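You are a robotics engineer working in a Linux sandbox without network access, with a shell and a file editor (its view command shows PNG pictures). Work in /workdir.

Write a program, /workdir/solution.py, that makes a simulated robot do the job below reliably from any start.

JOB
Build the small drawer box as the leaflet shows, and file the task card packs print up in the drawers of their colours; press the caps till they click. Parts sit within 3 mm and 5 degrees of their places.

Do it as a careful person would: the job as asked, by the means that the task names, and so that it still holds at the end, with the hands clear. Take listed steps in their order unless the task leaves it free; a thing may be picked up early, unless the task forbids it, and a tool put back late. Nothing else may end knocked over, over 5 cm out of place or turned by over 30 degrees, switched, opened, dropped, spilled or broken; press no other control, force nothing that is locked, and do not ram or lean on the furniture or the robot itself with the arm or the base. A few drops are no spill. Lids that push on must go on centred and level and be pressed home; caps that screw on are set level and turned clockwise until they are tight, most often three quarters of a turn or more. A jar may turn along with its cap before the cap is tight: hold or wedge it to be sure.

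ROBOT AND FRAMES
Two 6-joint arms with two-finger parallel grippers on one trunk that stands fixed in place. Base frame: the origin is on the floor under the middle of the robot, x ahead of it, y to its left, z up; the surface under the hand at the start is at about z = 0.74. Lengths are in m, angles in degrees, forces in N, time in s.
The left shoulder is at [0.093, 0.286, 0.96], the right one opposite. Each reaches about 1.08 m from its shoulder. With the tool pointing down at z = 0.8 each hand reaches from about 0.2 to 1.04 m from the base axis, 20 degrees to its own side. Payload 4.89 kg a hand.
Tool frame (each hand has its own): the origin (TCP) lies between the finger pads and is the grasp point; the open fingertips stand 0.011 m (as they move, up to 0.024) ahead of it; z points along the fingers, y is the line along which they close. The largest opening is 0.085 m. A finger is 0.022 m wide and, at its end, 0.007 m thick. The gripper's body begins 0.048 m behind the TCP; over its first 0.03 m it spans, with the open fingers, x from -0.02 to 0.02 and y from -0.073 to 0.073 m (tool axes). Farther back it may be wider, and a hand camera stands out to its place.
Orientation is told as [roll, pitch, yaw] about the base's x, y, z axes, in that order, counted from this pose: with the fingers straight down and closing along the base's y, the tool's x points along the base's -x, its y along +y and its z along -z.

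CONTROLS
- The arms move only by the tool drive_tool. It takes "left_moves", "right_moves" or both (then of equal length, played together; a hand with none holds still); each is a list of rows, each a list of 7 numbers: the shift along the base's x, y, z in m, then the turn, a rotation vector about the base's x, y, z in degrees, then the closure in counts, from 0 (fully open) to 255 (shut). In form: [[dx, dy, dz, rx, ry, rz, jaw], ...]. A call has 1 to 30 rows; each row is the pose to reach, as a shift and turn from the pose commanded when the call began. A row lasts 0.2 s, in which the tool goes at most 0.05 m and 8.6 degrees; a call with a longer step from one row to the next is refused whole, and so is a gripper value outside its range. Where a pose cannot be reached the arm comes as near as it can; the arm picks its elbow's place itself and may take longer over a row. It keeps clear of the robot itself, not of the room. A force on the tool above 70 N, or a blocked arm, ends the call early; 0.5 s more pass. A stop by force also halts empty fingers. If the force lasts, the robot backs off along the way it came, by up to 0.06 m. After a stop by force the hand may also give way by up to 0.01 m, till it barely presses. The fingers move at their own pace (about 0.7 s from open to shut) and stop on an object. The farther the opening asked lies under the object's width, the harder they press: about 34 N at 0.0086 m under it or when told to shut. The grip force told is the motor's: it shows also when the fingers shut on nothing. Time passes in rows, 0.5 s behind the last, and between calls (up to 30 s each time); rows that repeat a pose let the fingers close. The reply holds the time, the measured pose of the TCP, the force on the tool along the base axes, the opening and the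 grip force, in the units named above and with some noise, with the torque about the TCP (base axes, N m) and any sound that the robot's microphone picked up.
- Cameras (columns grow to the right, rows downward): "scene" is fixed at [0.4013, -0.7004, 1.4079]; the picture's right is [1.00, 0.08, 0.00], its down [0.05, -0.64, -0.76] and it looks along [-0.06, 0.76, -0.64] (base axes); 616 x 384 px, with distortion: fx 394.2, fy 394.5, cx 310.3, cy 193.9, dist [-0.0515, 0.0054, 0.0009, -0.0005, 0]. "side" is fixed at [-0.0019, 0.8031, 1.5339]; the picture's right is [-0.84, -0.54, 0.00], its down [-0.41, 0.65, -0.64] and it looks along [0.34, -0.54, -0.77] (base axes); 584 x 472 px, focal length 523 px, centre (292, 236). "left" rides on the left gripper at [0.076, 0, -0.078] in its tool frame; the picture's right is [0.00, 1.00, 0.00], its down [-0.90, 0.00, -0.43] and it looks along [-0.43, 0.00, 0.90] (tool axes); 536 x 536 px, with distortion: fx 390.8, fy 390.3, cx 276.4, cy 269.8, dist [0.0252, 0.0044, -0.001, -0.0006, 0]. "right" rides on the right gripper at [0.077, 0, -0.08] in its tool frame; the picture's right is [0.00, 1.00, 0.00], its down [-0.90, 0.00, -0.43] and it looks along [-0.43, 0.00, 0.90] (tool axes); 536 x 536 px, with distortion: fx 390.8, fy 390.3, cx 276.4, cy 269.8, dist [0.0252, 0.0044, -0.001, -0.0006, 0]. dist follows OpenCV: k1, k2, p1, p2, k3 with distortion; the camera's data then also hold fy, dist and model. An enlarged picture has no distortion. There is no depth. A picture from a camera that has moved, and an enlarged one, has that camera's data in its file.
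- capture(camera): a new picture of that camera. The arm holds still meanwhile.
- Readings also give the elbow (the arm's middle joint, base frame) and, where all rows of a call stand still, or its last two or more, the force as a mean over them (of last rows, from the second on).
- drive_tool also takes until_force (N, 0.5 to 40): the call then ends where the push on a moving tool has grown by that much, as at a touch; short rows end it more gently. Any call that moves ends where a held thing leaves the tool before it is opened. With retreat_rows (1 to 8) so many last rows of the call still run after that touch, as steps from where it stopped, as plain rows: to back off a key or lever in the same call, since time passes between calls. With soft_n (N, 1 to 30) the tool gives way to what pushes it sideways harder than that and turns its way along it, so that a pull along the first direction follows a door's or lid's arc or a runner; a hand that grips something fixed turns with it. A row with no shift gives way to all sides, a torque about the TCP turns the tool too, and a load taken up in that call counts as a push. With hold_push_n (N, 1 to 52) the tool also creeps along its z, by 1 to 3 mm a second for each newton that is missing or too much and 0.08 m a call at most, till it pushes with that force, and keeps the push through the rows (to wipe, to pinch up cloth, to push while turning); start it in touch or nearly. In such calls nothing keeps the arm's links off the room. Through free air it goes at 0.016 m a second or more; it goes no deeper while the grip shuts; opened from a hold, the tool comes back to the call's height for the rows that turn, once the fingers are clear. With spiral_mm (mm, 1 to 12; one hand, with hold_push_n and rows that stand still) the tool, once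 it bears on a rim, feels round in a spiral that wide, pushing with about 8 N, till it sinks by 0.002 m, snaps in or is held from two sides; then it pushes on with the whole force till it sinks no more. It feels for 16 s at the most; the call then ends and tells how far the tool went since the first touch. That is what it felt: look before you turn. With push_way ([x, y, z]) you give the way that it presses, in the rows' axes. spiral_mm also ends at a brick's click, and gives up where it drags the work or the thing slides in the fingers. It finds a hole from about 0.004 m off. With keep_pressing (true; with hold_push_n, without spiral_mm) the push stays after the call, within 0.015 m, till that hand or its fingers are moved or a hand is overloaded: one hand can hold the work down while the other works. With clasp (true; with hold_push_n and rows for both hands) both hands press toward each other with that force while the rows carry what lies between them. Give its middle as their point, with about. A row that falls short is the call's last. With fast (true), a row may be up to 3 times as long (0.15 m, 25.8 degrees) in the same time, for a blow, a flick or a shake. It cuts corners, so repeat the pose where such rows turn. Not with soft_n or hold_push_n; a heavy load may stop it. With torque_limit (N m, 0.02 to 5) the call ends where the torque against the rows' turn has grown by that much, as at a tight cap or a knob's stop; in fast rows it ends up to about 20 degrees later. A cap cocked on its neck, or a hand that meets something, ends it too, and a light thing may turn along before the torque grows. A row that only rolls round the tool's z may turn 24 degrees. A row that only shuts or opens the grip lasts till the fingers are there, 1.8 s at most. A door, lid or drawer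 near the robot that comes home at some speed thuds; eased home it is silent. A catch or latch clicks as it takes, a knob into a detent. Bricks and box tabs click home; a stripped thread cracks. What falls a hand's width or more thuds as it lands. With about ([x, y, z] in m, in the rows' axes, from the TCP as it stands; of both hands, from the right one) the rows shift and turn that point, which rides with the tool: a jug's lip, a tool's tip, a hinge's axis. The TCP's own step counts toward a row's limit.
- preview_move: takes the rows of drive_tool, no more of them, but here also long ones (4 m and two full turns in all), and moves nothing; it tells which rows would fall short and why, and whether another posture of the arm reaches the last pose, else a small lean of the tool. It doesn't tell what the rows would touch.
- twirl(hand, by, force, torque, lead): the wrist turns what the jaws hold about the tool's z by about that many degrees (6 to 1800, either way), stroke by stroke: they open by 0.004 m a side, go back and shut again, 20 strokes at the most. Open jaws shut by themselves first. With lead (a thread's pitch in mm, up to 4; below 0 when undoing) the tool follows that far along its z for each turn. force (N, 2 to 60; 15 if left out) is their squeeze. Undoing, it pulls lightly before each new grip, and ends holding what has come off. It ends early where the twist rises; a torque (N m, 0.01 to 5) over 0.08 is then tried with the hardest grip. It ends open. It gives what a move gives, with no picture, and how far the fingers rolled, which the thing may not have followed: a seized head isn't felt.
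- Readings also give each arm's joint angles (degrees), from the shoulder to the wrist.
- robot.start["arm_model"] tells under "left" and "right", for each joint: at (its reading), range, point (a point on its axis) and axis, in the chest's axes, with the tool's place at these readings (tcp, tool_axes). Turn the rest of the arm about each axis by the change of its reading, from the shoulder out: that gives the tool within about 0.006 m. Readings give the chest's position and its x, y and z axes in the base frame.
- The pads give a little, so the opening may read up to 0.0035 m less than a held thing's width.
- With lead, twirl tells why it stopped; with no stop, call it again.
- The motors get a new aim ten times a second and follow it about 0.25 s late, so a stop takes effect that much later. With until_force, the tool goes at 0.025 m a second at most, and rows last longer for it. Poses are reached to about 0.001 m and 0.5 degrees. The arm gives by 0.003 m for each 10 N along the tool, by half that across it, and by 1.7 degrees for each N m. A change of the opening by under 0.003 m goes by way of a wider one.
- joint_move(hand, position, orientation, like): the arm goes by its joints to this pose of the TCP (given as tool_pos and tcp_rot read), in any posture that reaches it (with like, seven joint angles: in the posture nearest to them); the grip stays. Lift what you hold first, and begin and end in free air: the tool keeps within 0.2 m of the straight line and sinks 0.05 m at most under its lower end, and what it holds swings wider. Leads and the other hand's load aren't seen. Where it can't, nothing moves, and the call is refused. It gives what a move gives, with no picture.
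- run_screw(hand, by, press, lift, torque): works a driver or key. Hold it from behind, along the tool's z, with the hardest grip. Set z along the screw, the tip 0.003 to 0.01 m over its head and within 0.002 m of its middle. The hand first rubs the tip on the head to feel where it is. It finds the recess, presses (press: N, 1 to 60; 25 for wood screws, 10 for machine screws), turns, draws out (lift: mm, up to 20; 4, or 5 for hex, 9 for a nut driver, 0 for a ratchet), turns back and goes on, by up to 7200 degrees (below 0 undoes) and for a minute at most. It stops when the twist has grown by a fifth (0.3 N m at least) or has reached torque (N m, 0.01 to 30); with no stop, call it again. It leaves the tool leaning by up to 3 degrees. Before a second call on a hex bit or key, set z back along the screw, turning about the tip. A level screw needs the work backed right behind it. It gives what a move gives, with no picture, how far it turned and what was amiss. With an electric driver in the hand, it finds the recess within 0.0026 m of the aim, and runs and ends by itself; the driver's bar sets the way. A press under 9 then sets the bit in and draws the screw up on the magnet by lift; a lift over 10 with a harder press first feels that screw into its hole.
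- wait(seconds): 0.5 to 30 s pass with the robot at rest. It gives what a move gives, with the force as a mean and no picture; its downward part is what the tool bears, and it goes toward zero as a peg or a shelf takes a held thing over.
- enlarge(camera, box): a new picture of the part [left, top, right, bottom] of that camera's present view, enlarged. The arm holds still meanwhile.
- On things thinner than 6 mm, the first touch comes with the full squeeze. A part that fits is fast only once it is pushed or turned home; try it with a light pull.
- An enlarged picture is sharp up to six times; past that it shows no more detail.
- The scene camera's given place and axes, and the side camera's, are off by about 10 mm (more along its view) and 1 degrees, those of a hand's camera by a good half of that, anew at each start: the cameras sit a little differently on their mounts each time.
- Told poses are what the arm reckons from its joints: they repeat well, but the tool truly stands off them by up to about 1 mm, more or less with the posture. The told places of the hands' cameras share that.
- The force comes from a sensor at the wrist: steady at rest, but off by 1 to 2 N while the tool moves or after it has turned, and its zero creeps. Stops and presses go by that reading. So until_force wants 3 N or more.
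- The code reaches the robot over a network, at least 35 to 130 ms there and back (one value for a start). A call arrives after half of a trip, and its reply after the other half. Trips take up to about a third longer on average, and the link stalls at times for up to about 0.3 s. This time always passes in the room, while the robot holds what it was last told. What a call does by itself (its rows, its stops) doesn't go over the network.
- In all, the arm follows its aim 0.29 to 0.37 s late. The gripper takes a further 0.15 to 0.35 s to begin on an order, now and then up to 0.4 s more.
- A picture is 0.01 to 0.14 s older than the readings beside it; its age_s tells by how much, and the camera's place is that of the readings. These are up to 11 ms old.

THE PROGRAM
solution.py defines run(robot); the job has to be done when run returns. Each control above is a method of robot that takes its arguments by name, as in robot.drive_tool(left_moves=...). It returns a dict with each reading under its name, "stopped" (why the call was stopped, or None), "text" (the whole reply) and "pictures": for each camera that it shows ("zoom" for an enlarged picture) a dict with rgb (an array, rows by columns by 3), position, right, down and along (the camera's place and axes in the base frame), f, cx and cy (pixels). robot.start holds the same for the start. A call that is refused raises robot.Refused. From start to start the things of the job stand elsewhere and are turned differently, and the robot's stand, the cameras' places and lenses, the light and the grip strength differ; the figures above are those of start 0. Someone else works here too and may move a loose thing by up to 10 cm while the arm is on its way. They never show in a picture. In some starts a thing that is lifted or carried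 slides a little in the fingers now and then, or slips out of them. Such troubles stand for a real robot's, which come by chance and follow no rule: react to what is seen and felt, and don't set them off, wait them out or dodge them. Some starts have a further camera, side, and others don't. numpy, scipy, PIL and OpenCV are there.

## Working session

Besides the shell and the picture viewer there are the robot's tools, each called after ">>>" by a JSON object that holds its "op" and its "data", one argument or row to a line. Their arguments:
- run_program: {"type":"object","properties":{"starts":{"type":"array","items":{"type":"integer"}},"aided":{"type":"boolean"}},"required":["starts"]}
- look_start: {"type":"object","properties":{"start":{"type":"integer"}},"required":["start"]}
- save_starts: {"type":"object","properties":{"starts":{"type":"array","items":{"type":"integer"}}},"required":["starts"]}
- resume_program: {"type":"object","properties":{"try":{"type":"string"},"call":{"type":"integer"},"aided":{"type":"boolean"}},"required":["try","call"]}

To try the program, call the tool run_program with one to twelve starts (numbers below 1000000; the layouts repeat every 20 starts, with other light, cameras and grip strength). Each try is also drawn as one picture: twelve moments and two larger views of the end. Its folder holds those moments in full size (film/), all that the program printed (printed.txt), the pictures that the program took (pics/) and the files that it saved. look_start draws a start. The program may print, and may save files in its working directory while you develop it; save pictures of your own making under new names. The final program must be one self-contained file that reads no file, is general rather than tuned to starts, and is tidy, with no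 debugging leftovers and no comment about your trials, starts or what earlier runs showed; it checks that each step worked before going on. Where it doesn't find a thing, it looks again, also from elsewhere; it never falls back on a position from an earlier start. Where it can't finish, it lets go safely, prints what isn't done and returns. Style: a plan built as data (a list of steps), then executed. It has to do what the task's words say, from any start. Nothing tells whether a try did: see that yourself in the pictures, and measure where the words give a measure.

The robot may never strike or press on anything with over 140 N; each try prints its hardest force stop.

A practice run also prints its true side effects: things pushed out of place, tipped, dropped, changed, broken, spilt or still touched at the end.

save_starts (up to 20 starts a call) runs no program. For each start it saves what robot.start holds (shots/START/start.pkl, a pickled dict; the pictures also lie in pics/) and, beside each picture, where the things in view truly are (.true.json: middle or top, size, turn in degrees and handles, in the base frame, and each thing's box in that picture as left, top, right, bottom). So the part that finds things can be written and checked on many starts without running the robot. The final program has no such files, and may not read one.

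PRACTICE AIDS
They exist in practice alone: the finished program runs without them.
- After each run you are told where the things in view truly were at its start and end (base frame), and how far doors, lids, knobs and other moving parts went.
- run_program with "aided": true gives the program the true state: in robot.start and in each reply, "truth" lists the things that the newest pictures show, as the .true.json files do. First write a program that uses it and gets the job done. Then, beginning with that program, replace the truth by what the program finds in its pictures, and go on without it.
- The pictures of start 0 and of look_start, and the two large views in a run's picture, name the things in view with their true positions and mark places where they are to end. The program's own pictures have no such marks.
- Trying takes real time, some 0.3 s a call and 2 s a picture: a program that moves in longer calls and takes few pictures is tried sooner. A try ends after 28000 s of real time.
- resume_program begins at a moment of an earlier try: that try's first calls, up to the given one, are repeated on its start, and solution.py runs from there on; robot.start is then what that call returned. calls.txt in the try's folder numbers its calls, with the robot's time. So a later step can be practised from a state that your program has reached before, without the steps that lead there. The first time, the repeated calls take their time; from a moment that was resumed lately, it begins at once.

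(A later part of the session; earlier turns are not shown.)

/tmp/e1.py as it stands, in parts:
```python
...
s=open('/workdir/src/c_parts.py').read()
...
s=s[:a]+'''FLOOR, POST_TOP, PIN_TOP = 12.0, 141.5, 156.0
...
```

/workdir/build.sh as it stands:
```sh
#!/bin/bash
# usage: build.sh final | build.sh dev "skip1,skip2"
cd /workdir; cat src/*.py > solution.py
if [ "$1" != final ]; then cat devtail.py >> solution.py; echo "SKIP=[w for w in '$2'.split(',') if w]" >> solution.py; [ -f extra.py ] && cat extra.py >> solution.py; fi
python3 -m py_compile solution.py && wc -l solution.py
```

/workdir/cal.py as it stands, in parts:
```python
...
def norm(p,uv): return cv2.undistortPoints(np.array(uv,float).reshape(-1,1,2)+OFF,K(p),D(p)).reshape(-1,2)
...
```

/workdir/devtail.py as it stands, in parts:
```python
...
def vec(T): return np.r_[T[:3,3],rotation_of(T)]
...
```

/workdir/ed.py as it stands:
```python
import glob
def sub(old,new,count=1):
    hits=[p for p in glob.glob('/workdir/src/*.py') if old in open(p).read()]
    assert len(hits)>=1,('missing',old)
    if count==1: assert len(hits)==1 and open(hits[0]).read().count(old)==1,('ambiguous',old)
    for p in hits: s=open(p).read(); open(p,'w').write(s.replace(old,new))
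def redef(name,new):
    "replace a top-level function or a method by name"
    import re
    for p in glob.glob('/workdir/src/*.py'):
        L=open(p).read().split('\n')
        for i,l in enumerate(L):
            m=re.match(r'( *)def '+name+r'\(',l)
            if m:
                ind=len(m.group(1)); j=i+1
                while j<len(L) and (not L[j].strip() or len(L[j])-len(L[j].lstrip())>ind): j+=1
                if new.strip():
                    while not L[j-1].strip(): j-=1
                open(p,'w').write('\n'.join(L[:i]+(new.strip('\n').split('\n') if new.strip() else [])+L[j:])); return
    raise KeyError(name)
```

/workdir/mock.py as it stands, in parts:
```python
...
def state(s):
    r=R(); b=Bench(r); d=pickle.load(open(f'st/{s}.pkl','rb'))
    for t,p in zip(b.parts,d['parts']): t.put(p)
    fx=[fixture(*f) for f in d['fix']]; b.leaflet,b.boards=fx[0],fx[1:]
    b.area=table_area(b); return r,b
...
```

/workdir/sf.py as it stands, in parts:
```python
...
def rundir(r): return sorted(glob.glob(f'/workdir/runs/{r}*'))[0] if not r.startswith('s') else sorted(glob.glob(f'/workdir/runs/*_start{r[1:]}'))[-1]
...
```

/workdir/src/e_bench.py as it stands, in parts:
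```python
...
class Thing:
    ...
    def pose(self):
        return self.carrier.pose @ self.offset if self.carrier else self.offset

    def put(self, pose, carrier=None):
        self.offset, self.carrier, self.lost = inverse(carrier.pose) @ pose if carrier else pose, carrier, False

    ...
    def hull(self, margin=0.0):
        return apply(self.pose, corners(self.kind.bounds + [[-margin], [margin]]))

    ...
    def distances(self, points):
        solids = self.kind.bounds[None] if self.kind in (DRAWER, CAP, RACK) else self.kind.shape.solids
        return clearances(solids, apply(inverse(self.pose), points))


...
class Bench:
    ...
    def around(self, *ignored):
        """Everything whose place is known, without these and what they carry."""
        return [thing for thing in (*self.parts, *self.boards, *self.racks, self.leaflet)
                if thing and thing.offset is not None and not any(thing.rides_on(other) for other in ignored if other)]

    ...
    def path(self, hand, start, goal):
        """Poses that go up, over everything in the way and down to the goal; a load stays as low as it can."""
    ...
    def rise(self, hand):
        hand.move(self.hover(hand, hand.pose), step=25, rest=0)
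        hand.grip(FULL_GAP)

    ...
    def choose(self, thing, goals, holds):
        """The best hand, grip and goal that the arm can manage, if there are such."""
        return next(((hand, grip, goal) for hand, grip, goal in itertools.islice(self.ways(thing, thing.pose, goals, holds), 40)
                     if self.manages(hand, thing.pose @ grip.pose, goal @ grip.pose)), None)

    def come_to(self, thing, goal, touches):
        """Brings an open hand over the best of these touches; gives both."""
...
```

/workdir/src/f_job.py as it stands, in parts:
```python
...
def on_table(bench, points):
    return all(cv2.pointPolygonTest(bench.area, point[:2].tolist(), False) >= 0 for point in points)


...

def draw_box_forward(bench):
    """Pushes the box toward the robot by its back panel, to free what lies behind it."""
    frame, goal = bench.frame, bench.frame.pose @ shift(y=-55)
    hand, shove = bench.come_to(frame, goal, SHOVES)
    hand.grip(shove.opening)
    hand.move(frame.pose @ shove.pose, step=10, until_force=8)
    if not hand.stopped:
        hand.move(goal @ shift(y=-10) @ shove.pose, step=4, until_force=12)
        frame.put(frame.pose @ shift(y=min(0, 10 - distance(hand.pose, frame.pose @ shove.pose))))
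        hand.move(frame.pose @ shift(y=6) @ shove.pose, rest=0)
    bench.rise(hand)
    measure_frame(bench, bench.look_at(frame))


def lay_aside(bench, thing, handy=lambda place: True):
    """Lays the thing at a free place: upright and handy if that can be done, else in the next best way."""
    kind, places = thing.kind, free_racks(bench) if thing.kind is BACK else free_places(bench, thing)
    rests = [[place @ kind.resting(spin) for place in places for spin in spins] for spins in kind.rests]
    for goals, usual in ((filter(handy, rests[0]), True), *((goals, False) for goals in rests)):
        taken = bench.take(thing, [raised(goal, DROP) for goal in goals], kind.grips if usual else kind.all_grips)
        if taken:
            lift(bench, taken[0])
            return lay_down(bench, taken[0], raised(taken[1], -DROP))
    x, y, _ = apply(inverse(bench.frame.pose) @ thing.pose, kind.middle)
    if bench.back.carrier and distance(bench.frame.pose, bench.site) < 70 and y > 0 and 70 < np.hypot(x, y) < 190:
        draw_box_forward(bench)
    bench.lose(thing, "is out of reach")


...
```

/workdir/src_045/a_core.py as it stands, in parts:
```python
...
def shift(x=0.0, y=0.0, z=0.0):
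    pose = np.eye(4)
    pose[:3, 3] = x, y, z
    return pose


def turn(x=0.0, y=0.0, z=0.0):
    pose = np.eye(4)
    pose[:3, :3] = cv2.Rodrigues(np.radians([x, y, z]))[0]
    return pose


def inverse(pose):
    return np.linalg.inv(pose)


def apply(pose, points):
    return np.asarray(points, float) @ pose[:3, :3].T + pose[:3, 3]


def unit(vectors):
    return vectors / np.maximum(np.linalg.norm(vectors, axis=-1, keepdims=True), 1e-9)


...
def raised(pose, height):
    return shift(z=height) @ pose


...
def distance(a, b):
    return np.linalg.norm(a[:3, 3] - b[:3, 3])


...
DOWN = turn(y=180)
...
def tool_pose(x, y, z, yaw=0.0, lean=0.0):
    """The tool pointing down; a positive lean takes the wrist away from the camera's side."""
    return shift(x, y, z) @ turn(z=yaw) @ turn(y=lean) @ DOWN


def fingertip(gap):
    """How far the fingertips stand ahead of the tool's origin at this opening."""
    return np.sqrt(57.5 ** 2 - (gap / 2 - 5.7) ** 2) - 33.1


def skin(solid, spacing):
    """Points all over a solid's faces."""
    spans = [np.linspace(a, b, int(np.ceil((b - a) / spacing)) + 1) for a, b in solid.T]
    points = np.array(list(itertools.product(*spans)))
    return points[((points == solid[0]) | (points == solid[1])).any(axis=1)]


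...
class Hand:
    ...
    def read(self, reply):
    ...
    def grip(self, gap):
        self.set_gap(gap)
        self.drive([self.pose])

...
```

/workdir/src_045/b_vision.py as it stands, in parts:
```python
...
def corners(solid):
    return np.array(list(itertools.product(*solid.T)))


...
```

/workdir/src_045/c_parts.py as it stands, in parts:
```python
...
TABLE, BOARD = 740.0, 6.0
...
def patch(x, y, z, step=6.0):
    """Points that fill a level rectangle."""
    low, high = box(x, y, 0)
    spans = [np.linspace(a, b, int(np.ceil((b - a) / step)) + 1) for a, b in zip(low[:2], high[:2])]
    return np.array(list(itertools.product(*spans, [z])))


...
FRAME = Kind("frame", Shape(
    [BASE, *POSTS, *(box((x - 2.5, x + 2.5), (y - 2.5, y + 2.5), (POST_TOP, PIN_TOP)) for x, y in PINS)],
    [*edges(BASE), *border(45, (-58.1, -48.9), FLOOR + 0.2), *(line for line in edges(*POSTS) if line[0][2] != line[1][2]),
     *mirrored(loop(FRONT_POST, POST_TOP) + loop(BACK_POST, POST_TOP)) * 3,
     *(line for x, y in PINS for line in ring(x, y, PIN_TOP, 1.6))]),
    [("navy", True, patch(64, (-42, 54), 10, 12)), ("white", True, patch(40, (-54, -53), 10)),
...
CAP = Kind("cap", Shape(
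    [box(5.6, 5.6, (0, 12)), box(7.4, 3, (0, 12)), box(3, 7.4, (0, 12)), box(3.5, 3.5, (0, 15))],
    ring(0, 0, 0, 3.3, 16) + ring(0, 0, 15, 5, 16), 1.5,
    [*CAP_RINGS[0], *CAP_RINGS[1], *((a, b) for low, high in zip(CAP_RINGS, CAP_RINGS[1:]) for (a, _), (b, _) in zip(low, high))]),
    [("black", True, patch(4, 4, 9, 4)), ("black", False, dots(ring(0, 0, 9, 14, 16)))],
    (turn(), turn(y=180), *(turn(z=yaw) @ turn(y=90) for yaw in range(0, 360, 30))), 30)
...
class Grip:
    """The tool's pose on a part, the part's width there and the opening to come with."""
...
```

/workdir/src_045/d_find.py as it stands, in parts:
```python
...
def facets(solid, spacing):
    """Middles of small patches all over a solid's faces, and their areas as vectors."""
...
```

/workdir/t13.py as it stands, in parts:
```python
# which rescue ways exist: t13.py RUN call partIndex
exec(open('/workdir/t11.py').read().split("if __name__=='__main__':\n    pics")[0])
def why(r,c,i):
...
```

```bash
cd /workdir; grep -A6 "^def clearances" src/*.py; cat > /tmp/e.py <<'E'
import sys; sys.path.insert(0,'/workdir')
from ed import *
sub('''def draw_box_forward(bench):''','''def slides(bench, thing):
    """Poses with more room round them that the thing can slide to, the best first."""
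    def depths(move):
        return np.array([other.distances(points + move).min() for other in others]).clip(None, 0)

    def room(move):
        middle = apply(shift(*move) @ thing.pose, [thing.kind.middle])
        return -sum(max(0, (125 if other.hull()[:, 2].max() > TABLE + 60 else 60) - other.distances(middle)[0])
                    for other in others if not other.carrier and other not in bench.boards) - np.linalg.norm(move) / 8

    others, points = bench.around(thing), apply(thing.pose, skin(thing.kind.blocks[0][1], 10))
    points[points[:, 2] < TABLE + 4, 2] = TABLE + 2.5
    moves, rest = [], np.zeros(3)
    for yaw in range(0, 360, 20):
        for move in apply(turn(z=yaw), patch((10, 120), 0, 0, 10)):
            if (depths(move) < depths(rest) - 1.5).any() or not on_table(bench, [points.mean(axis=0) + move]):
                break
            moves += [move] * bool(room(move) > room(rest) + 15)
    return [shift(*move) @ thing.pose for move in sorted(moves, key=room, reverse=True)]


def drag_clear(bench, thing):
    """Drags the thing toward the open with the shut fingertips pressed on it; gives whether there is a way."""
    points, areas = facets(thing.kind.blocks[0][1], 28)
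    tops = points[np.sign(points - thing.kind.centre) * unit(areas) @ thing.pose[2, :3] > 0.55]
    touches = [Grip(inverse(thing.pose) @ tool_pose(*apply(raised(thing.pose, 12), top), yaw, lean) @ shift(z=-fingertip(0)),
                    0, 0, np.linalg.norm(top - thing.kind.centre) / 6 + lean / 15)
               for top in tops for yaw in range(0, 360, 45) for lean in (0, 22, 44)]
    choice = bench.choose(thing, slides(bench, thing)[:5], touches)
    if choice:
        hand, touch = bench.come_to(thing, choice[2], [choice[1]])
        hand.grip(0)
        hand.move(raised(thing.pose @ touch.pose, -25), step=4, rest=0, until_force=4)
        if hand.stopped and distance(hand.pose, thing.pose @ touch.pose) < 22:
            hand.move(choice[2] @ inverse(thing.pose) @ hand.pose, step=2.5, rest=0, hold_push_n=6, push_way=[0, 0, -1])
            thing.put(choice[2])
        bench.rise(hand)
    return bool(choice)


def draw_box_forward(bench):''')
sub('''    if bench.back.carrier and distance(bench.frame.pose, bench.site) < 70 and y > 0 and 70 < np.hypot(x, y) < 190:
        draw_box_forward(bench)
''','''    behind = bench.back.carrier and distance(bench.frame.pose, bench.site) < 70 and y > 0 and 70 < np.hypot(x, y) < 190
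    if (kind in (CAP, FRAME) or not drag_clear(bench, thing)) and behind:
        draw_box_forward(bench)
''')
E
python3 /tmp/e.py; ./build.sh dev ""; python3 - <<'E'
exec(open('/workdir/t13.py').read().split("if __name__=='__main__':\n    for a")[0])
b=state(rundir('044_start20'),26); t=b.parts[4]; t0=time.time(); S=slides(b,t); print([np.round(s[:2,3]-t.pose[:2,3]).tolist() for s in S],time.time()-t0)
b.manages=lambda *a:True
def ct(t,g,T): print('touch',vec(t.pose@T[0].pose@DOWN),'goal',g[:2,3]-t.pose[:2,3]); raise SystemExit
b.come_to=ct; print(drag_clear(b,t))
E
```

```text
src/b_vision.py:def clearances(solids, points):
src/b_vision.py-    """How far each point is from the nearest solid; below zero inside one."""
src/b_vision.py-    beyond = np.abs(points[:, None] - solids.mean(axis=1)) - (solids[:, 1] - solids[:, 0]) / 2
src/b_vision.py-    return (np.linalg.norm(beyond.clip(0), axis=2) + beyond.max(axis=2).clip(None, 0)).min(axis=1)
src/b_vision.py-
src/b_vision.py-
src/b_vision.py-class Shape:
2253 solution.py
[] 0.0924227237701416
False
```

```bash
cd /workdir; python3 - <<'E'
exec(open('/workdir/t13.py').read().split("if __name__=='__main__':\n    for a")[0])
b=state(rundir('044_start20'),26); t=b.parts[4]
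others, points = b.around(t), apply(t.pose, skin(t.kind.blocks[0][1], 10)); points[points[:, 2] < TABLE + 4, 2] = TABLE + 2.5
D=lambda m:np.array([o.distances(points + m).min() for o in others]).clip(None, 0)
print(apply(t.pose,corners(t.kind.blocks[0][1]))[:4].round(), b.area[:,0].round().tolist())
for yaw in range(0,360,20):
    for move in apply(turn(z=yaw), patch((10, 120), 0, 0, 10)):
        bad=D(move)<D(0)-1.5
        if bad.any() or not on_table(b,[points.mean(0)+move]): break
    print(yaw,round(np.linalg.norm(move)),[o.name for o,x in zip(others,bad) if x],end='; ')
E
```

```text
[[477.   7. 746.]
 [575.  90. 745.]
 [440.  52. 795.]
 [539. 135. 795.]] [[747.0, 559.0], [383.0, 601.0], [302.0, 606.0], [199.0, 585.0], [207.0, 174.0], [217.0, -217.0], [225.0, -301.0], [324.0, -336.0], [394.0, -340.0], [747.0, -301.0]]
0 10 ['leaflet']; 20 10 ['leaflet']; 40 10 ['leaflet']; 60 10 ['frame', 'leaflet']; 80 10 ['frame']; 100 10 ['frame']; 120 10 ['frame']; 140 10 ['frame']; 160 10 ['frame']; 180 10 ['frame']; 200 10 ['board']; 220 10 ['board']; 240 10 ['board']; 260 10 ['board']; 280 10 ['board', 'leaflet']; 300 10 ['board', 'leaflet']; 320 10 ['board', 'leaflet']; 340 10 ['board', 'leaflet']; 
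```

```bash
cd /workdir; tail -n +3 extra_harness.py > harness.py; cat > extra.py <<'E'
SEED=1; KROWS={'side panel':(9,20),'back panel':(9,22)}
SCEN=[(['green','yellow','pink','blue','plate','cap'],{'side panel':1,'back panel':1}),(['green','yellow','pink','blue','plate','cap'],{'side panel':1})]
E
cat harness.py >> extra.py; ./build.sh dev ""
```

```text
2288 solution.py
```

>>> {"op": "run_program", "data": {
  "starts": [500,501,502,503,505,511,513,514,516,519],
  "aided": true
}}

```text
start 500: the program ran to its end; ended at 725 s after 411 calls; force stops 0; side effects: none; picture: runs/046_start500/film.png
truly, at the start (base frame, m): drawer box frame middle [0.466, 0.11, 0.818], turned -79.0 degrees; side panel middle [0.485, -0.024, 0.81], turned -90.0 degrees; side panel middle [0.485, -0.104, 0.81], turned -90.0 degrees; back panel middle [0.485, -0.062, 0.81], turned -90.0 degrees; green card drawer middle [0.459, 0.341, 0.76], turned -52.0 degrees; green task card pack middle [0.36, -0.317, 0.752], turned -93.0 degrees; green task card pack middle [0.317, -0.106, 0.755], turned -67.0 degrees; yellow card drawer middle [0.26, 0.545, 0.76], turned 12.0 degrees; yellow task card pack middle [0.275, -0.031, 0.755], turned -92.0 degrees; yellow task card pack middle [0.37, -0.259, 0.755], turned -88.0 degrees; pink card drawer middle [0.416, 0.48, 0.76], turned -90.0 degrees; pink task card pack middle [0.248, -0.242, 0.755], turned -159.0 degrees; pink task card pack middle [0.295, 0.045, 0.752], turned 127.0 degrees; blue card drawer middle [0.289, 0.359, 0.76], turned 86.0 degrees; blue task card pack middle [0.243, 0.19, 0.749], turned 143.0 degrees; blue task card pack middle [0.37, -0.183, 0.755], turned -88.0 degrees
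truly, at the end (base frame, m): drawer box frame middle [0.425, 0.151, 0.818], turned -90.0 degrees; side panel middle [0.424, 0.206, 0.816], turned -90.0 degrees; side panel middle [0.425, 0.096, 0.816], turned 90.0 degrees; back panel middle [0.472, 0.151, 0.816], turned -180.0 degrees; green card drawer middle [0.459, 0.341, 0.76], turned -52.0 degrees; green task card pack middle [0.36, -0.317, 0.752], turned -93.0 degrees; green task card pack middle [0.317, -0.106, 0.755], turned -67.0 degrees; yellow card drawer middle [0.26, 0.545, 0.76], turned 12.0 degrees; yellow task card pack middle [0.275, -0.031, 0.755], turned -92.0 degrees; yellow task card pack middle [0.37, -0.259, 0.755], turned -88.0 degrees; pink card drawer middle [0.416, 0.48, 0.76], turned -90.0 degrees; pink task card pack middle [0.248, -0.242, 0.755], turned -159.0 degrees; pink task card pack middle [0.295, 0.045, 0.752], turned 127.0 degrees; blue card drawer middle [0.289, 0.359, 0.76], turned 86.0 degrees; blue task card pack middle [0.606, 0.521, 0.749], turned 98.0 degrees; blue task card pack middle [0.37, -0.183, 0.755], turned -88.0 degrees
While trying to slide in the back panel: dropped by the harness.
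While trying to slide in the right side panel: dropped by the harness.
While trying to slide in the left side panel: dropped by the harness.
While trying to slide in the left side panel: the side panel does not lie where it was put.
While trying to slide in the left side panel: the side panel does not lie where it was put.
The box is built and the packs are filed.

start 501: the program ran to its end; ended at 619 s after 374 calls; force stops 0; side effects: none; picture: runs/046_start501/film.png
truly, at the start (base frame, m): drawer box frame middle [0.417, -0.002, 0.818], turned -32.0 degrees; side panel middle [0.485, -0.174, 0.81], turned -90.0 degrees; side panel middle [0.485, -0.254, 0.81], turned -90.0 degrees; back panel middle [0.485, -0.212, 0.81], turned -90.0 degrees; green card drawer middle [0.416, 0.18, 0.76], turned -90.0 degrees; green task card pack middle [0.275, -0.333, 0.755], turned -92.0 degrees; green task card pack middle [0.28, -0.551, 0.749], turned 73.0 degrees; yellow card drawer middle [0.265, 0.37, 0.76], turned 123.0 degrees; yellow task card pack middle [0.261, 0.033, 0.749], turned -21.0 degrees; yellow task card pack middle [0.228, -0.23, 0.755], turned -87.0 degrees; pink card drawer middle [0.419, 0.399, 0.76], turned -96.0 degrees; pink task card pack middle [0.388, -0.31, 0.755], turned 81.0 degrees; pink task card pack middle [0.355, -0.129, 0.753], turned 100.0 degrees; blue card drawer middle [0.291, 0.18, 0.76], turned -90.0 degrees; blue task card pack middle [0.378, -0.485, 0.752], turned 136.0 degrees; blue task card pack middle [0.242, -0.076, 0.749], turned -142.0 degrees
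truly, at the end (base frame, m): drawer box frame middle [0.477, -0.011, 0.818], turned -90.0 degrees; side panel middle [0.381, -0.222, 0.81], turned 150.0 degrees; side panel middle [0.477, -0.065, 0.816], turned 90.0 degrees; back panel middle [0.525, -0.011, 0.816], turned 0.0 degrees; green card drawer middle [0.416, 0.18, 0.76], turned -90.0 degrees; green task card pack middle [0.275, -0.335, 0.755], turned -90.0 degrees; green task card pack middle [0.28, -0.551, 0.749], turned 73.0 degrees; yellow card drawer middle [0.265, 0.37, 0.76], turned 123.0 degrees; yellow task card pack middle [0.261, 0.033, 0.749], turned -21.0 degrees; yellow task card pack middle [0.227, -0.23, 0.755], turned -86.0 degrees; pink card drawer middle [0.419, 0.399, 0.76], turned -96.0 degrees; pink task card pack middle [0.388, -0.31, 0.755], turned 81.0 degrees; pink task card pack middle [0.355, -0.126, 0.753], turned 96.0 degrees; blue card drawer middle [0.291, 0.18, 0.76], turned -90.0 degrees; blue task card pack middle [0.378, -0.486, 0.752], turned 136.0 degrees; blue task card pack middle [0.242, -0.076, 0.749], turned -142.0 degrees
While trying to slide in the right side panel: dropped by the harness.
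While trying to slide in the left side panel: dropped by the harness.
While trying to slide in the left side panel: the side panel does not lie where it was put.
While trying to slide in the left side panel: the side panel is out of reach.
While trying to slide in the left side panel: something slipped out of the right hand.
While trying to slide in the left side panel: the right hand fell short.
While trying to slide in the left side panel: the right hand finds no way.
While trying to slide in the left side panel: the right hand finds no way.
Not done: slide in the left side panel; take the hands away.

start 502: the program ran to its end; ended at 1005 s after 547 calls; force stops 0; side effects: none; picture: runs/046_start502/film.png
truly, at the start (base frame, m): drawer box frame middle [0.472, 0.088, 0.818], turned -77.0 degrees; side panel middle [0.485, -0.074, 0.81], turned -90.0 degrees; side panel middle [0.485, -0.154, 0.81], turned -90.0 degrees; back panel middle [0.485, -0.112, 0.81], turned -90.0 degrees; green card drawer middle [0.416, 0.28, 0.76], turned -90.0 degrees; green task card pack middle [0.266, 0.073, 0.749], turned 122.0 degrees; green task card pack middle [0.524, -0.25, 0.755], turned 38.0 degrees; yellow card drawer middle [0.455, 0.476, 0.76], turned 94.0 degrees; yellow task card pack middle [0.302, -0.012, 0.749], turned 77.0 degrees; yellow task card pack middle [0.232, -0.434, 0.749], turned 150.0 degrees; pink card drawer middle [0.663, 0.432, 0.754], turned 174.0 degrees; pink task card pack middle [0.211, -0.274, 0.753], turned 11.0 degrees; pink task card pack middle [0.271, -0.075, 0.755], turned -87.0 degrees; blue card drawer middle [0.271, 0.237, 0.76], turned -19.0 degrees; blue task card pack middle [0.266, -0.193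, 0.755], turned 83.0 degrees; blue task card pack middle [0.423, -0.239, 0.755], turned -79.0 degrees
truly, at the end (base frame, m): drawer box frame middle [0.491, 0.101, 0.818], turned -90.0 degrees; side panel middle [0.561, -0.14, 0.757], turned -180.0 degrees; side panel middle [0.491, 0.046, 0.816], turned 91.0 degrees; back panel middle [0.373, -0.099, 0.748], turned 66.0 degrees; green card drawer middle [0.416, 0.28, 0.76], turned -90.0 degrees; green task card pack middle [0.266, 0.073, 0.749], turned 122.0 degrees; green task card pack middle [0.526, -0.23, 0.755], turned 41.0 degrees; yellow card drawer middle [0.455, 0.476, 0.76], turned 94.0 degrees; yellow task card pack middle [0.3, -0.005, 0.749], turned 86.0 degrees; yellow task card pack middle [0.232, -0.434, 0.749], turned 150.0 degrees; pink card drawer middle [0.663, 0.432, 0.754], turned 174.0 degrees; pink task card pack middle [0.263, -0.066, 0.755], turned -83.0 degrees; blue card drawer middle [0.271, 0.237, 0.76], turned -19.0 degrees; blue task card pack middle [0.267, -0.183, 0.755], turned 87.0 degrees; blue task card pack middle [0.426, -0.223, 0.755], turned -77.0 degrees; box top middle [0.427, -0.375, 0.758], turned -2.0 degrees
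While trying to slide in the back panel: dropped by the harness.
While trying to slide in the back panel: the back panel is out of reach.
While trying to slide in the back panel: the back panel is out of reach.
While trying to slide in the right side panel: the side panel is out of reach.
While trying to slide in the right side panel: dropped by the harness.
While trying to slide in the left side panel: the side panel is not where it was seen.
While trying to find what has moved: the side panel is not to be seen.
While trying to find what has moved: the side panel is not to be seen.
While trying to slide in the back panel: the back panel is not where it was seen.
While trying to slide in the back panel: the back panel is out of reach.
While trying to slide in the back panel: the back panel is out of reach.
While trying to slide in the back panel: the back panel is out of reach.
Not done: slide in the back panel.

start 503: the program ran to its end; ended at 638 s after 374 calls; force stops 0; side effects: none; picture: runs/046_start503/film.png
truly, at the start (base frame, m): drawer box frame middle [0.508, 0.185, 0.818], turned -108.0 degrees; side panel middle [0.585, 0.026, 0.81], turned -90.0 degrees; side panel middle [0.585, -0.054, 0.81], turned -90.0 degrees; back panel middle [0.585, -0.012, 0.81], turned -90.0 degrees; green card drawer middle [0.684, 0.568, 0.757], turned 84.0 degrees; green task card pack middle [0.35, -0.135, 0.755], turned 102.0 degrees; green task card pack middle [0.375, 0.133, 0.749], turned 91.0 degrees; yellow card drawer middle [0.373, 0.578, 0.76], turned 143.0 degrees; yellow task card pack middle [0.32, 0.041, 0.754], turned 69.0 degrees; yellow task card pack middle [0.422, -0.298, 0.749], turned 106.0 degrees; pink card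 drawer middle [0.533, 0.577, 0.76], turned 52.0 degrees; pink task card pack middle [0.32, -0.21, 0.754], turned -1.0 degrees; pink task card pack middle [0.481, -0.083, 0.755], turned -11.0 degrees; blue card drawer middle [0.441, 0.359, 0.76], turned 21.0 degrees; blue task card pack middle [0.367, 0.207, 0.749], turned 59.0 degrees; blue task card pack middle [0.469, -0.209, 0.755], turned 61.0 degrees
truly, at the end (base frame, m): drawer box frame middle [0.607, 0.194, 0.818], turned -90.0 degrees; side panel middle [0.607, 0.249, 0.816], turned -90.0 degrees; side panel middle [0.607, 0.14, 0.816], turned 89.0 degrees; back panel middle [0.655, 0.194, 0.816], turned 180.0 degrees; green card drawer middle [0.684, 0.568, 0.757], turned 84.0 degrees; green task card pack middle [0.35, -0.135, 0.755], turned 102.0 degrees; green task card pack middle [0.375, 0.133, 0.749], turned 91.0 degrees; yellow card drawer middle [0.373, 0.578, 0.76], turned 143.0 degrees; yellow task card pack middle [0.32, 0.041, 0.754], turned 69.0 degrees; yellow task card pack middle [0.422, -0.298, 0.749], turned 106.0 degrees; pink card drawer middle [0.533, 0.577, 0.76], turned 52.0 degrees; pink task card pack middle [0.32, -0.21, 0.754], turned -1.0 degrees; pink task card pack middle [0.481, -0.083, 0.755], turned -11.0 degrees; blue card drawer middle [0.441, 0.359, 0.76], turned 21.0 degrees; blue task card pack middle [0.367, 0.207, 0.749], turned 59.0 degrees; blue task card pack middle [0.469, -0.209, 0.755], turned 61.0 degrees
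While trying to slide in the right side panel: dropped by the harness.
While trying to slide in the right side panel: the side panel does not lie where it was put.
While trying to slide in the right side panel: the side panel does not lie where it was put.
While trying to slide in the left side panel: dropped by the harness.
While trying to slide in the left side panel: the side panel does not lie where it was put.
The box is built and the packs are filed.

start 505: the program ran to its end; ended at 794 s after 425 calls; force stops 0; side effects: none; picture: runs/046_start505/film.png
truly, at the start (base frame, m): drawer box frame middle [0.438, 0.086, 0.818], turned -53.0 degrees; side panel middle [0.527, -0.071, 0.81], turned -86.0 degrees; side panel middle [0.533, -0.151, 0.81], turned -86.0 degrees; back panel middle [0.53, -0.109, 0.81], turned -86.0 degrees; green card drawer middle [0.466, 0.28, 0.76], turned -90.0 degrees; green task card pack middle [0.436, -0.18, 0.755], turned -148.0 degrees; green task card pack middle [0.287, 0.046, 0.749], turned -129.0 degrees; yellow card drawer middle [0.32, 0.425, 0.76], turned -173.0 degrees; yellow task card pack middle [0.348, -0.079, 0.755], turned 41.0 degrees; yellow task card pack middle [0.45, -0.309, 0.755], turned -170.0 degrees; pink card drawer middle [0.466, 0.43, 0.76], turned -90.0 degrees; pink task card pack middle [0.363, -0.27, 0.755], turned 110.0 degrees; pink task card pack middle [0.595, 0.052, 0.749], turned 3.0 degrees; blue card drawer middle [0.341, 0.28, 0.76], turned -90.0 degrees; blue task card pack middle [0.258, -0.216, 0.752], turned 11.0 degrees; blue task card pack middle [0.372, -0.389, 0.752], turned 63.0 degrees
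truly, at the end (base frame, m): drawer box frame middle [0.515, 0.096, 0.818], turned -90.0 degrees; side panel middle [0.515, 0.15, 0.816], turned -91.0 degrees; side panel middle [0.516, 0.041, 0.816], turned 90.0 degrees; back panel middle [0.563, 0.096, 0.816], turned 0.0 degrees; green card drawer middle [0.466, 0.28, 0.76], turned -90.0 degrees; green task card pack middle [0.436, -0.18, 0.755], turned -148.0 degrees; green task card pack middle [0.287, 0.046, 0.749], turned -129.0 degrees; yellow card drawer middle [0.32, 0.425, 0.76], turned -173.0 degrees; yellow task card pack middle [0.348, -0.079, 0.755], turned 41.0 degrees; yellow task card pack middle [0.45, -0.309, 0.755], turned -170.0 degrees; pink card drawer middle [0.466, 0.43, 0.76], turned -90.0 degrees; pink task card pack middle [0.363, -0.27, 0.755], turned 110.0 degrees; pink task card pack middle [0.723, 0.376, 0.749], turned 93.0 degrees; blue card drawer middle [0.341, 0.28, 0.76], turned -90.0 degrees; blue task card pack middle [0.258, -0.216, 0.752], turned 11.0 degrees; blue task card pack middle [0.372, -0.389, 0.752], turned 63.0 degrees
While trying to slide in the right side panel: dropped by the harness.
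While trying to slide in the right side panel: the side panel does not lie where it was put.
While trying to slide in the right side panel: the side panel is out of reach.
While trying to slide in the left side panel: dropped by the harness.
While trying to slide in the right side panel: the side panel is not where it was seen.
While trying to slide in the right side panel: the side panel does not lie where it was put.
The box is built and the packs are filed.

start 511: the program ran to its end; ended at 582 s after 321 calls; force stops 0; side effects: none; picture: runs/046_start511/film.png
truly, at the start (base frame, m): drawer box frame middle [0.474, 0.055, 0.818], turned -90.0 degrees; side panel middle [0.485, -0.124, 0.81], turned -90.0 degrees; side panel middle [0.485, -0.204, 0.81], turned -90.0 degrees; back panel middle [0.485, -0.162, 0.81], turned -90.0 degrees; green card drawer middle [0.267, 0.052, 0.754], turned -139.0 degrees; green task card pack middle [0.275, -0.325, 0.755], turned -38.0 degrees; green task card pack middle [0.37, -0.207, 0.755], turned -88.0 degrees; yellow card drawer middle [0.291, 0.38, 0.76], turned -90.0 degrees; yellow task card pack middle [0.222, -0.094, 0.755], turned -157.0 degrees; yellow task card pack middle [0.434, -0.374, 0.755], turned 172.0 degrees; pink card drawer middle [0.416, 0.38, 0.76], turned -90.0 degrees; pink task card pack middle [0.287, -0.472, 0.749], turned 129.0 degrees; pink task card pack middle [0.374, -0.108, 0.755], turned 140.0 degrees; blue card drawer middle [0.341, 0.223, 0.76], turned -144.0 degrees; blue task card pack middle [0.237, -0.222, 0.755], turned 83.0 degrees; blue task card pack middle [0.379, -0.289, 0.755], turned 90.0 degrees
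truly, at the end (base frame, m): drawer box frame middle [0.455, 0.024, 0.818], turned -90.0 degrees; side panel middle [0.454, 0.079, 0.816], turned -90.0 degrees; side panel middle [0.455, -0.03, 0.816], turned 91.0 degrees; back panel middle [0.502, 0.024, 0.816], turned 0.0 degrees; green card drawer middle [0.693, 0.389, 0.754], turned -94.0 degrees; green task card pack middle [0.275, -0.325, 0.755], turned -38.0 degrees; green task card pack middle [0.37, -0.207, 0.755], turned -88.0 degrees; yellow card drawer middle [0.291, 0.38, 0.76], turned -90.0 degrees; yellow task card pack middle [0.222, -0.094, 0.755], turned -157.0 degrees; yellow task card pack middle [0.435, -0.374, 0.755], turned 171.0 degrees; pink card drawer middle [0.416, 0.38, 0.76], turned -90.0 degrees; pink task card pack middle [0.287, -0.472, 0.749], turned 129.0 degrees; pink task card pack middle [0.374, -0.108, 0.755], turned 140.0 degrees; blue card drawer middle [0.341, 0.223, 0.76], turned -144.0 degrees; blue task card pack middle [0.237, -0.222, 0.755], turned 83.0 degrees; blue task card pack middle [0.379, -0.29, 0.755], turned 90.0 degrees
While trying to slide in the right side panel: dropped by the harness.
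While trying to slide in the right side panel: the side panel is not where it was seen.
While trying to slide in the left side panel: dropped by the harness.
The box is built and the packs are filed.

start 513: the program ran to its end; ended at 560 s after 318 calls; force stops 0; side effects: none; picture: runs/046_start513/film.png
truly, at the start (base frame, m): drawer box frame middle [0.528, 0.155, 0.818], turned -96.0 degrees; side panel middle [0.535, -0.024, 0.81], turned -90.0 degrees; side panel middle [0.535, -0.104, 0.81], turned -90.0 degrees; back panel middle [0.535, -0.062, 0.81], turned -90.0 degrees; green card drawer middle [0.483, 0.328, 0.76], turned -89.0 degrees; green task card pack middle [0.423, 0.027, 0.752], turned 93.0 degrees; green task card pack middle [0.281, -0.314, 0.753], turned 98.0 degrees; yellow card drawer middle [0.307, 0.552, 0.76], turned -34.0 degrees; yellow task card pack middle [0.332, 0.022, 0.753], turned -75.0 degrees; yellow task card pack middle [0.303, -0.097, 0.755], turned 132.0 degrees; pink card drawer middle [0.625, 0.415, 0.758], turned -87.0 degrees; pink task card pack middle [0.309, -0.228, 0.755], turned 90.0 degrees; pink task card pack middle [0.396, 0.126, 0.749], turned 27.0 degrees; blue card drawer middle [0.341, 0.347, 0.76], turned -17.0 degrees; blue task card pack middle [0.485, -0.381, 0.749], turned -106.0 degrees; blue task card pack middle [0.42, -0.183, 0.755], turned -88.0 degrees
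truly, at the end (base frame, m): drawer box frame middle [0.488, 0.146, 0.818], turned -90.0 degrees; side panel middle [0.488, 0.2, 0.816], turned -91.0 degrees; side panel middle [0.488, 0.091, 0.816], turned 90.0 degrees; back panel middle [0.535, 0.146, 0.816], turned 0.0 degrees; green card drawer middle [0.483, 0.33, 0.76], turned -89.0 degrees; green task card pack middle [0.423, 0.027, 0.752], turned 93.0 degrees; green task card pack middle [0.281, -0.314, 0.753], turned 98.0 degrees; yellow card drawer middle [0.307, 0.552, 0.76], turned -34.0 degrees; yellow task card pack middle [0.332, 0.022, 0.753], turned -75.0 degrees; yellow task card pack middle [0.303, -0.097, 0.755], turned 132.0 degrees; pink card drawer middle [0.625, 0.415, 0.758], turned -87.0 degrees; pink task card pack middle [0.309, -0.228, 0.755], turned 90.0 degrees; pink task card pack middle [0.491, 0.483, 0.755], turned 117.0 degrees; blue card drawer middle [0.341, 0.347, 0.76], turned -17.0 degrees; blue task card pack middle [0.485, -0.381, 0.749], turned -106.0 degrees; blue task card pack middle [0.42, -0.183, 0.755], turned -88.0 degrees
While trying to stand the frame with its front to the robot: the frame is not where it was seen.
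While trying to slide in the right side panel: dropped by the harness.
While trying to slide in the left side panel: dropped by the harness.
The box is built and the packs are filed.

start 514: the program ran to its end; ended at 1145 s after 676 calls; force stops 1, the hardest at 70 N; side effects: none; picture: runs/046_start514/film.png
truly, at the start (base frame, m): drawer box frame middle [0.508, -0.006, 0.818], turned -77.0 degrees; side panel middle [0.532, -0.155, 0.81], turned -88.0 degrees; side panel middle [0.535, -0.235, 0.81], turned -88.0 degrees; back panel middle [0.533, -0.193, 0.81], turned -88.0 degrees; green card drawer middle [0.469, 0.191, 0.76], turned 101.0 degrees; green task card pack middle [0.439, -0.515, 0.749], turned 2.0 degrees; green task card pack middle [0.368, -0.008, 0.749], turned 147.0 degrees; yellow card drawer middle [0.291, 0.328, 0.76], turned 89.0 degrees; yellow task card pack middle [0.439, -0.267, 0.755], turned 138.0 degrees; yellow task card pack middle [0.312, -0.281, 0.755], turned 64.0 degrees; pink card drawer middle [0.466, 0.33, 0.76], turned -90.0 degrees; pink task card pack middle [0.351, -0.501, 0.749], turned 107.0 degrees; pink task card pack middle [0.319, -0.102, 0.752], turned -103.0 degrees; blue card drawer middle [0.341, 0.18, 0.76], turned -90.0 degrees; blue task card pack middle [0.287, -0.398, 0.755], turned -173.0 degrees; blue task card pack middle [0.39, -0.379, 0.755], turned -37.0 degrees
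truly, at the end (base frame, m): drawer box frame middle [0.487, 0.005, 0.818], turned -90.0 degrees; side panel middle [0.523, -0.074, 0.805], turned -96.0 degrees; side panel middle [0.692, -0.423, 0.752], turned -108.0 degrees; back panel middle [0.535, 0.005, 0.816], turned -180.0 degrees; green card drawer middle [0.469, 0.191, 0.76], turned 101.0 degrees; green task card pack middle [0.439, -0.515, 0.749], turned 2.0 degrees; green task card pack middle [0.368, -0.206, 0.755], turned 97.0 degrees; yellow card drawer middle [0.291, 0.328, 0.76], turned 89.0 degrees; yellow task card pack middle [0.438, -0.27, 0.755], turned 138.0 degrees; yellow task card pack middle [0.31, -0.284, 0.755], turned 64.0 degrees; pink card drawer middle [0.466, 0.33, 0.76], turned -90.0 degrees; pink task card pack middle [0.351, -0.501, 0.749], turned 107.0 degrees; pink task card pack middle [0.318, -0.103, 0.752], turned -105.0 degrees; blue card drawer middle [0.341, 0.18, 0.76], turned -90.0 degrees; blue task card pack middle [0.285, -0.4, 0.755], turned -174.0 degrees; blue task card pack middle [0.389, -0.382, 0.755], turned -37.0 degrees
While trying to stand the frame with its front to the robot: something slipped out of the right hand.
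While trying to stand the frame with its front to the robot: the frame does not sit in the fingers as it should.
While trying to slide in the back panel: dropped by the harness.
While trying to slide in the back panel: the back panel is out of reach.
While trying to slide in the back panel: the back panel is out of reach.
While trying to slide in the right side panel: dropped by the harness.
While trying to slide in the right side panel: the side panel is not where it was seen.
While trying to slide in the right side panel: the right hand was stopped in row 1 (right hand): the force on the tool passed its limit at 70 N (the readings are from after the stop); the commanded pose is now the measured one.
While trying to slide in the left side panel: dropped by the harness.
While trying to find what has moved: the side panel is not to be seen.
While trying to find what has moved: the side panel is not to be seen.
While trying to slide in the back panel: the back panel is not where it was seen.
While trying to slide in the right side panel: the side panel does not lie where it was put.
While trying to slide in the right side panel: the side panel does not lie where it was put.
While trying to slide in the right side panel: the side panel does not lie where it was put.
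While trying to slide in the right side panel: the side panel is not where it was seen.
Not done: slide in the right side panel.

start 516: the program ran to its end; ended at 1100 s after 592 calls; force stops 0; side effects: none; picture: runs/046_start516/film.png
truly, at the start (base frame, m): drawer box frame middle [0.512, 0.069, 0.818], turned 81.0 degrees; side panel middle [0.535, -0.074, 0.81], turned -90.0 degrees; side panel middle [0.535, -0.154, 0.81], turned -90.0 degrees; back panel middle [0.535, -0.112, 0.81], turned -90.0 degrees; green card drawer middle [0.457, 0.267, 0.76], turned 20.0 degrees; green task card pack middle [0.258, -0.234, 0.752], turned -5.0 degrees; green task card pack middle [0.327, -0.036, 0.754], turned 9.0 degrees; yellow card drawer middle [0.341, 0.43, 0.76], turned -90.0 degrees; yellow task card pack middle [0.304, -0.139, 0.755], turned -87.0 degrees; yellow task card pack middle [0.42, -0.309, 0.755], turned -88.0 degrees; pink card drawer middle [0.651, 0.47, 0.757], turned -155.0 degrees; pink task card pack middle [0.264, -0.36, 0.753], turned 155.0 degrees; pink task card pack middle [0.399, -0.229, 0.755], turned 82.0 degrees; blue card drawer middle [0.297, 0.289, 0.76], turned -68.0 degrees; blue task card pack middle [0.409, -0.427, 0.749], turned -161.0 degrees; blue task card pack middle [0.3, 0.058, 0.749], turned -56.0 degrees
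truly, at the end (base frame, m): drawer box frame middle [0.477, 0.099, 0.818], turned -90.0 degrees; side panel middle [0.527, -0.12, 0.776], turned 2.0 degrees; side panel middle [0.736, -0.365, 0.746], turned -91.0 degrees; back panel middle [0.525, 0.099, 0.816], turned 0.0 degrees; green card drawer middle [0.457, 0.267, 0.76], turned 20.0 degrees; green task card pack middle [0.248, -0.245, 0.752], turned -1.0 degrees; green task card pack middle [0.314, -0.042, 0.754], turned 8.0 degrees; yellow card drawer middle [0.341, 0.43, 0.76], turned -90.0 degrees; yellow task card pack middle [0.292, -0.149, 0.755], turned -85.0 degrees; yellow task card pack middle [0.416, -0.314, 0.755], turned -86.0 degrees; pink card drawer middle [0.651, 0.47, 0.757], turned -155.0 degrees; pink task card pack middle [0.257, -0.369, 0.753], turned 151.0 degrees; pink task card pack middle [0.391, -0.235, 0.755], turned 84.0 degrees; blue card drawer middle [0.297, 0.289, 0.76], turned -68.0 degrees; blue task card pack middle [0.409, -0.427, 0.749], turned -161.0 degrees; blue task card pack middle [0.3, 0.058, 0.749], turned -56.0 degrees
While trying to slide in the back panel: dropped by the harness.
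While trying to slide in the right side panel: dropped by the harness.
While trying to slide in the right side panel: the side panel is not where it was seen.
While trying to slide in the right side panel: the side panel does not lie where it was put.
While trying to slide in the left side panel: dropped by the harness.
While trying to slide in the left side panel: the side panel is out of reach.
While trying to slide in the left side panel: the side panel is out of reach.
While trying to slide in the right side panel: the side panel is not where it was seen.
While trying to slide in the right side panel: the side panel does not lie where it was put.
While trying to slide in the right side panel: the side panel does not lie where it was put.
While trying to slide in the right side panel: the side panel does not lie where it was put.
While trying to slide in the left side panel: the side panel is out of reach.
While trying to slide in the left side panel: the side panel does not lie where it was put.
While trying to slide in the left side panel: the side panel is out of reach.
While trying to slide in the left side panel: something slipped out of the right hand.
Not done: slide in the right side panel; slide in the left side panel.

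start 519: the program ran to its end; ended at 758 s after 430 calls; force stops 0; side effects: none; picture: runs/046_start519/film.png
truly, at the start (base frame, m): drawer box frame middle [0.549, -0.034, 0.818], turned -97.0 degrees; side panel middle [0.535, -0.174, 0.81], turned -90.0 degrees; side panel middle [0.535, -0.254, 0.81], turned -90.0 degrees; back panel middle [0.535, -0.212, 0.81], turned -90.0 degrees; green card drawer middle [0.455, 0.159, 0.76], turned -171.0 degrees; green task card pack middle [0.589, -0.324, 0.755], turned -5.0 degrees; green task card pack middle [0.266, -0.179, 0.753], turned -180.0 degrees; yellow card drawer middle [0.335, 0.363, 0.76], turned -80.0 degrees; yellow task card pack middle [0.382, -0.078, 0.749], turned -44.0 degrees; yellow task card pack middle [0.426, -0.473, 0.752], turned 73.0 degrees; pink card drawer middle [0.466, 0.33, 0.76], turned -90.0 degrees; pink task card pack middle [0.303, -0.416, 0.755], turned 56.0 degrees; pink task card pack middle [0.301, 0.033, 0.749], turned -40.0 degrees; blue card drawer middle [0.311, 0.174, 0.76], turned 166.0 degrees; blue task card pack middle [0.509, -0.318, 0.755], turned -127.0 degrees; blue task card pack middle [0.298, -0.284, 0.755], turned 126.0 degrees
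truly, at the end (base frame, m): drawer box frame middle [0.508, -0.034, 0.818], turned -90.0 degrees; side panel middle [0.508, 0.02, 0.816], turned -90.0 degrees; side panel middle [0.407, -0.257, 0.761], turned -56.0 degrees; back panel middle [0.556, -0.033, 0.816], turned 0.0 degrees; green card drawer middle [0.455, 0.16, 0.76], turned -171.0 degrees; green task card pack middle [0.589, -0.324, 0.755], turned -5.0 degrees; green task card pack middle [0.266, -0.179, 0.753], turned 180.0 degrees; yellow card drawer middle [0.335, 0.363, 0.76], turned -80.0 degrees; yellow task card pack middle [0.387, -0.183, 0.755], turned 46.0 degrees; yellow task card pack middle [0.426, -0.473, 0.752], turned 73.0 degrees; pink card drawer middle [0.466, 0.33, 0.76], turned -90.0 degrees; pink task card pack middle [0.303, -0.416, 0.755], turned 56.0 degrees; pink task card pack middle [0.301, 0.033, 0.749], turned -40.0 degrees; blue card drawer middle [0.311, 0.174, 0.76], turned 166.0 degrees; blue task card pack middle [0.509, -0.318, 0.755], turned -127.0 degrees; blue task card pack middle [0.298, -0.284, 0.755], turned 126.0 degrees
While trying to stand the frame with its front to the robot: the yellow pack is not where it was seen.
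While trying to slide in the right side panel: dropped by the harness.
While trying to slide in the right side panel: the side panel is out of reach.
While trying to slide in the right side panel: the side panel is out of reach.
While trying to slide in the left side panel: dropped by the harness.
While trying to slide in the left side panel: the side panel does not lie where it was put.
While trying to slide in the right side panel: the side panel is out of reach.
While trying to slide in the right side panel: the side panel is out of reach.
While trying to slide in the right side panel: the side panel is out of reach.
While trying to slide in the right side panel: the side panel is out of reach.
Not done: slide in the right side panel.
```

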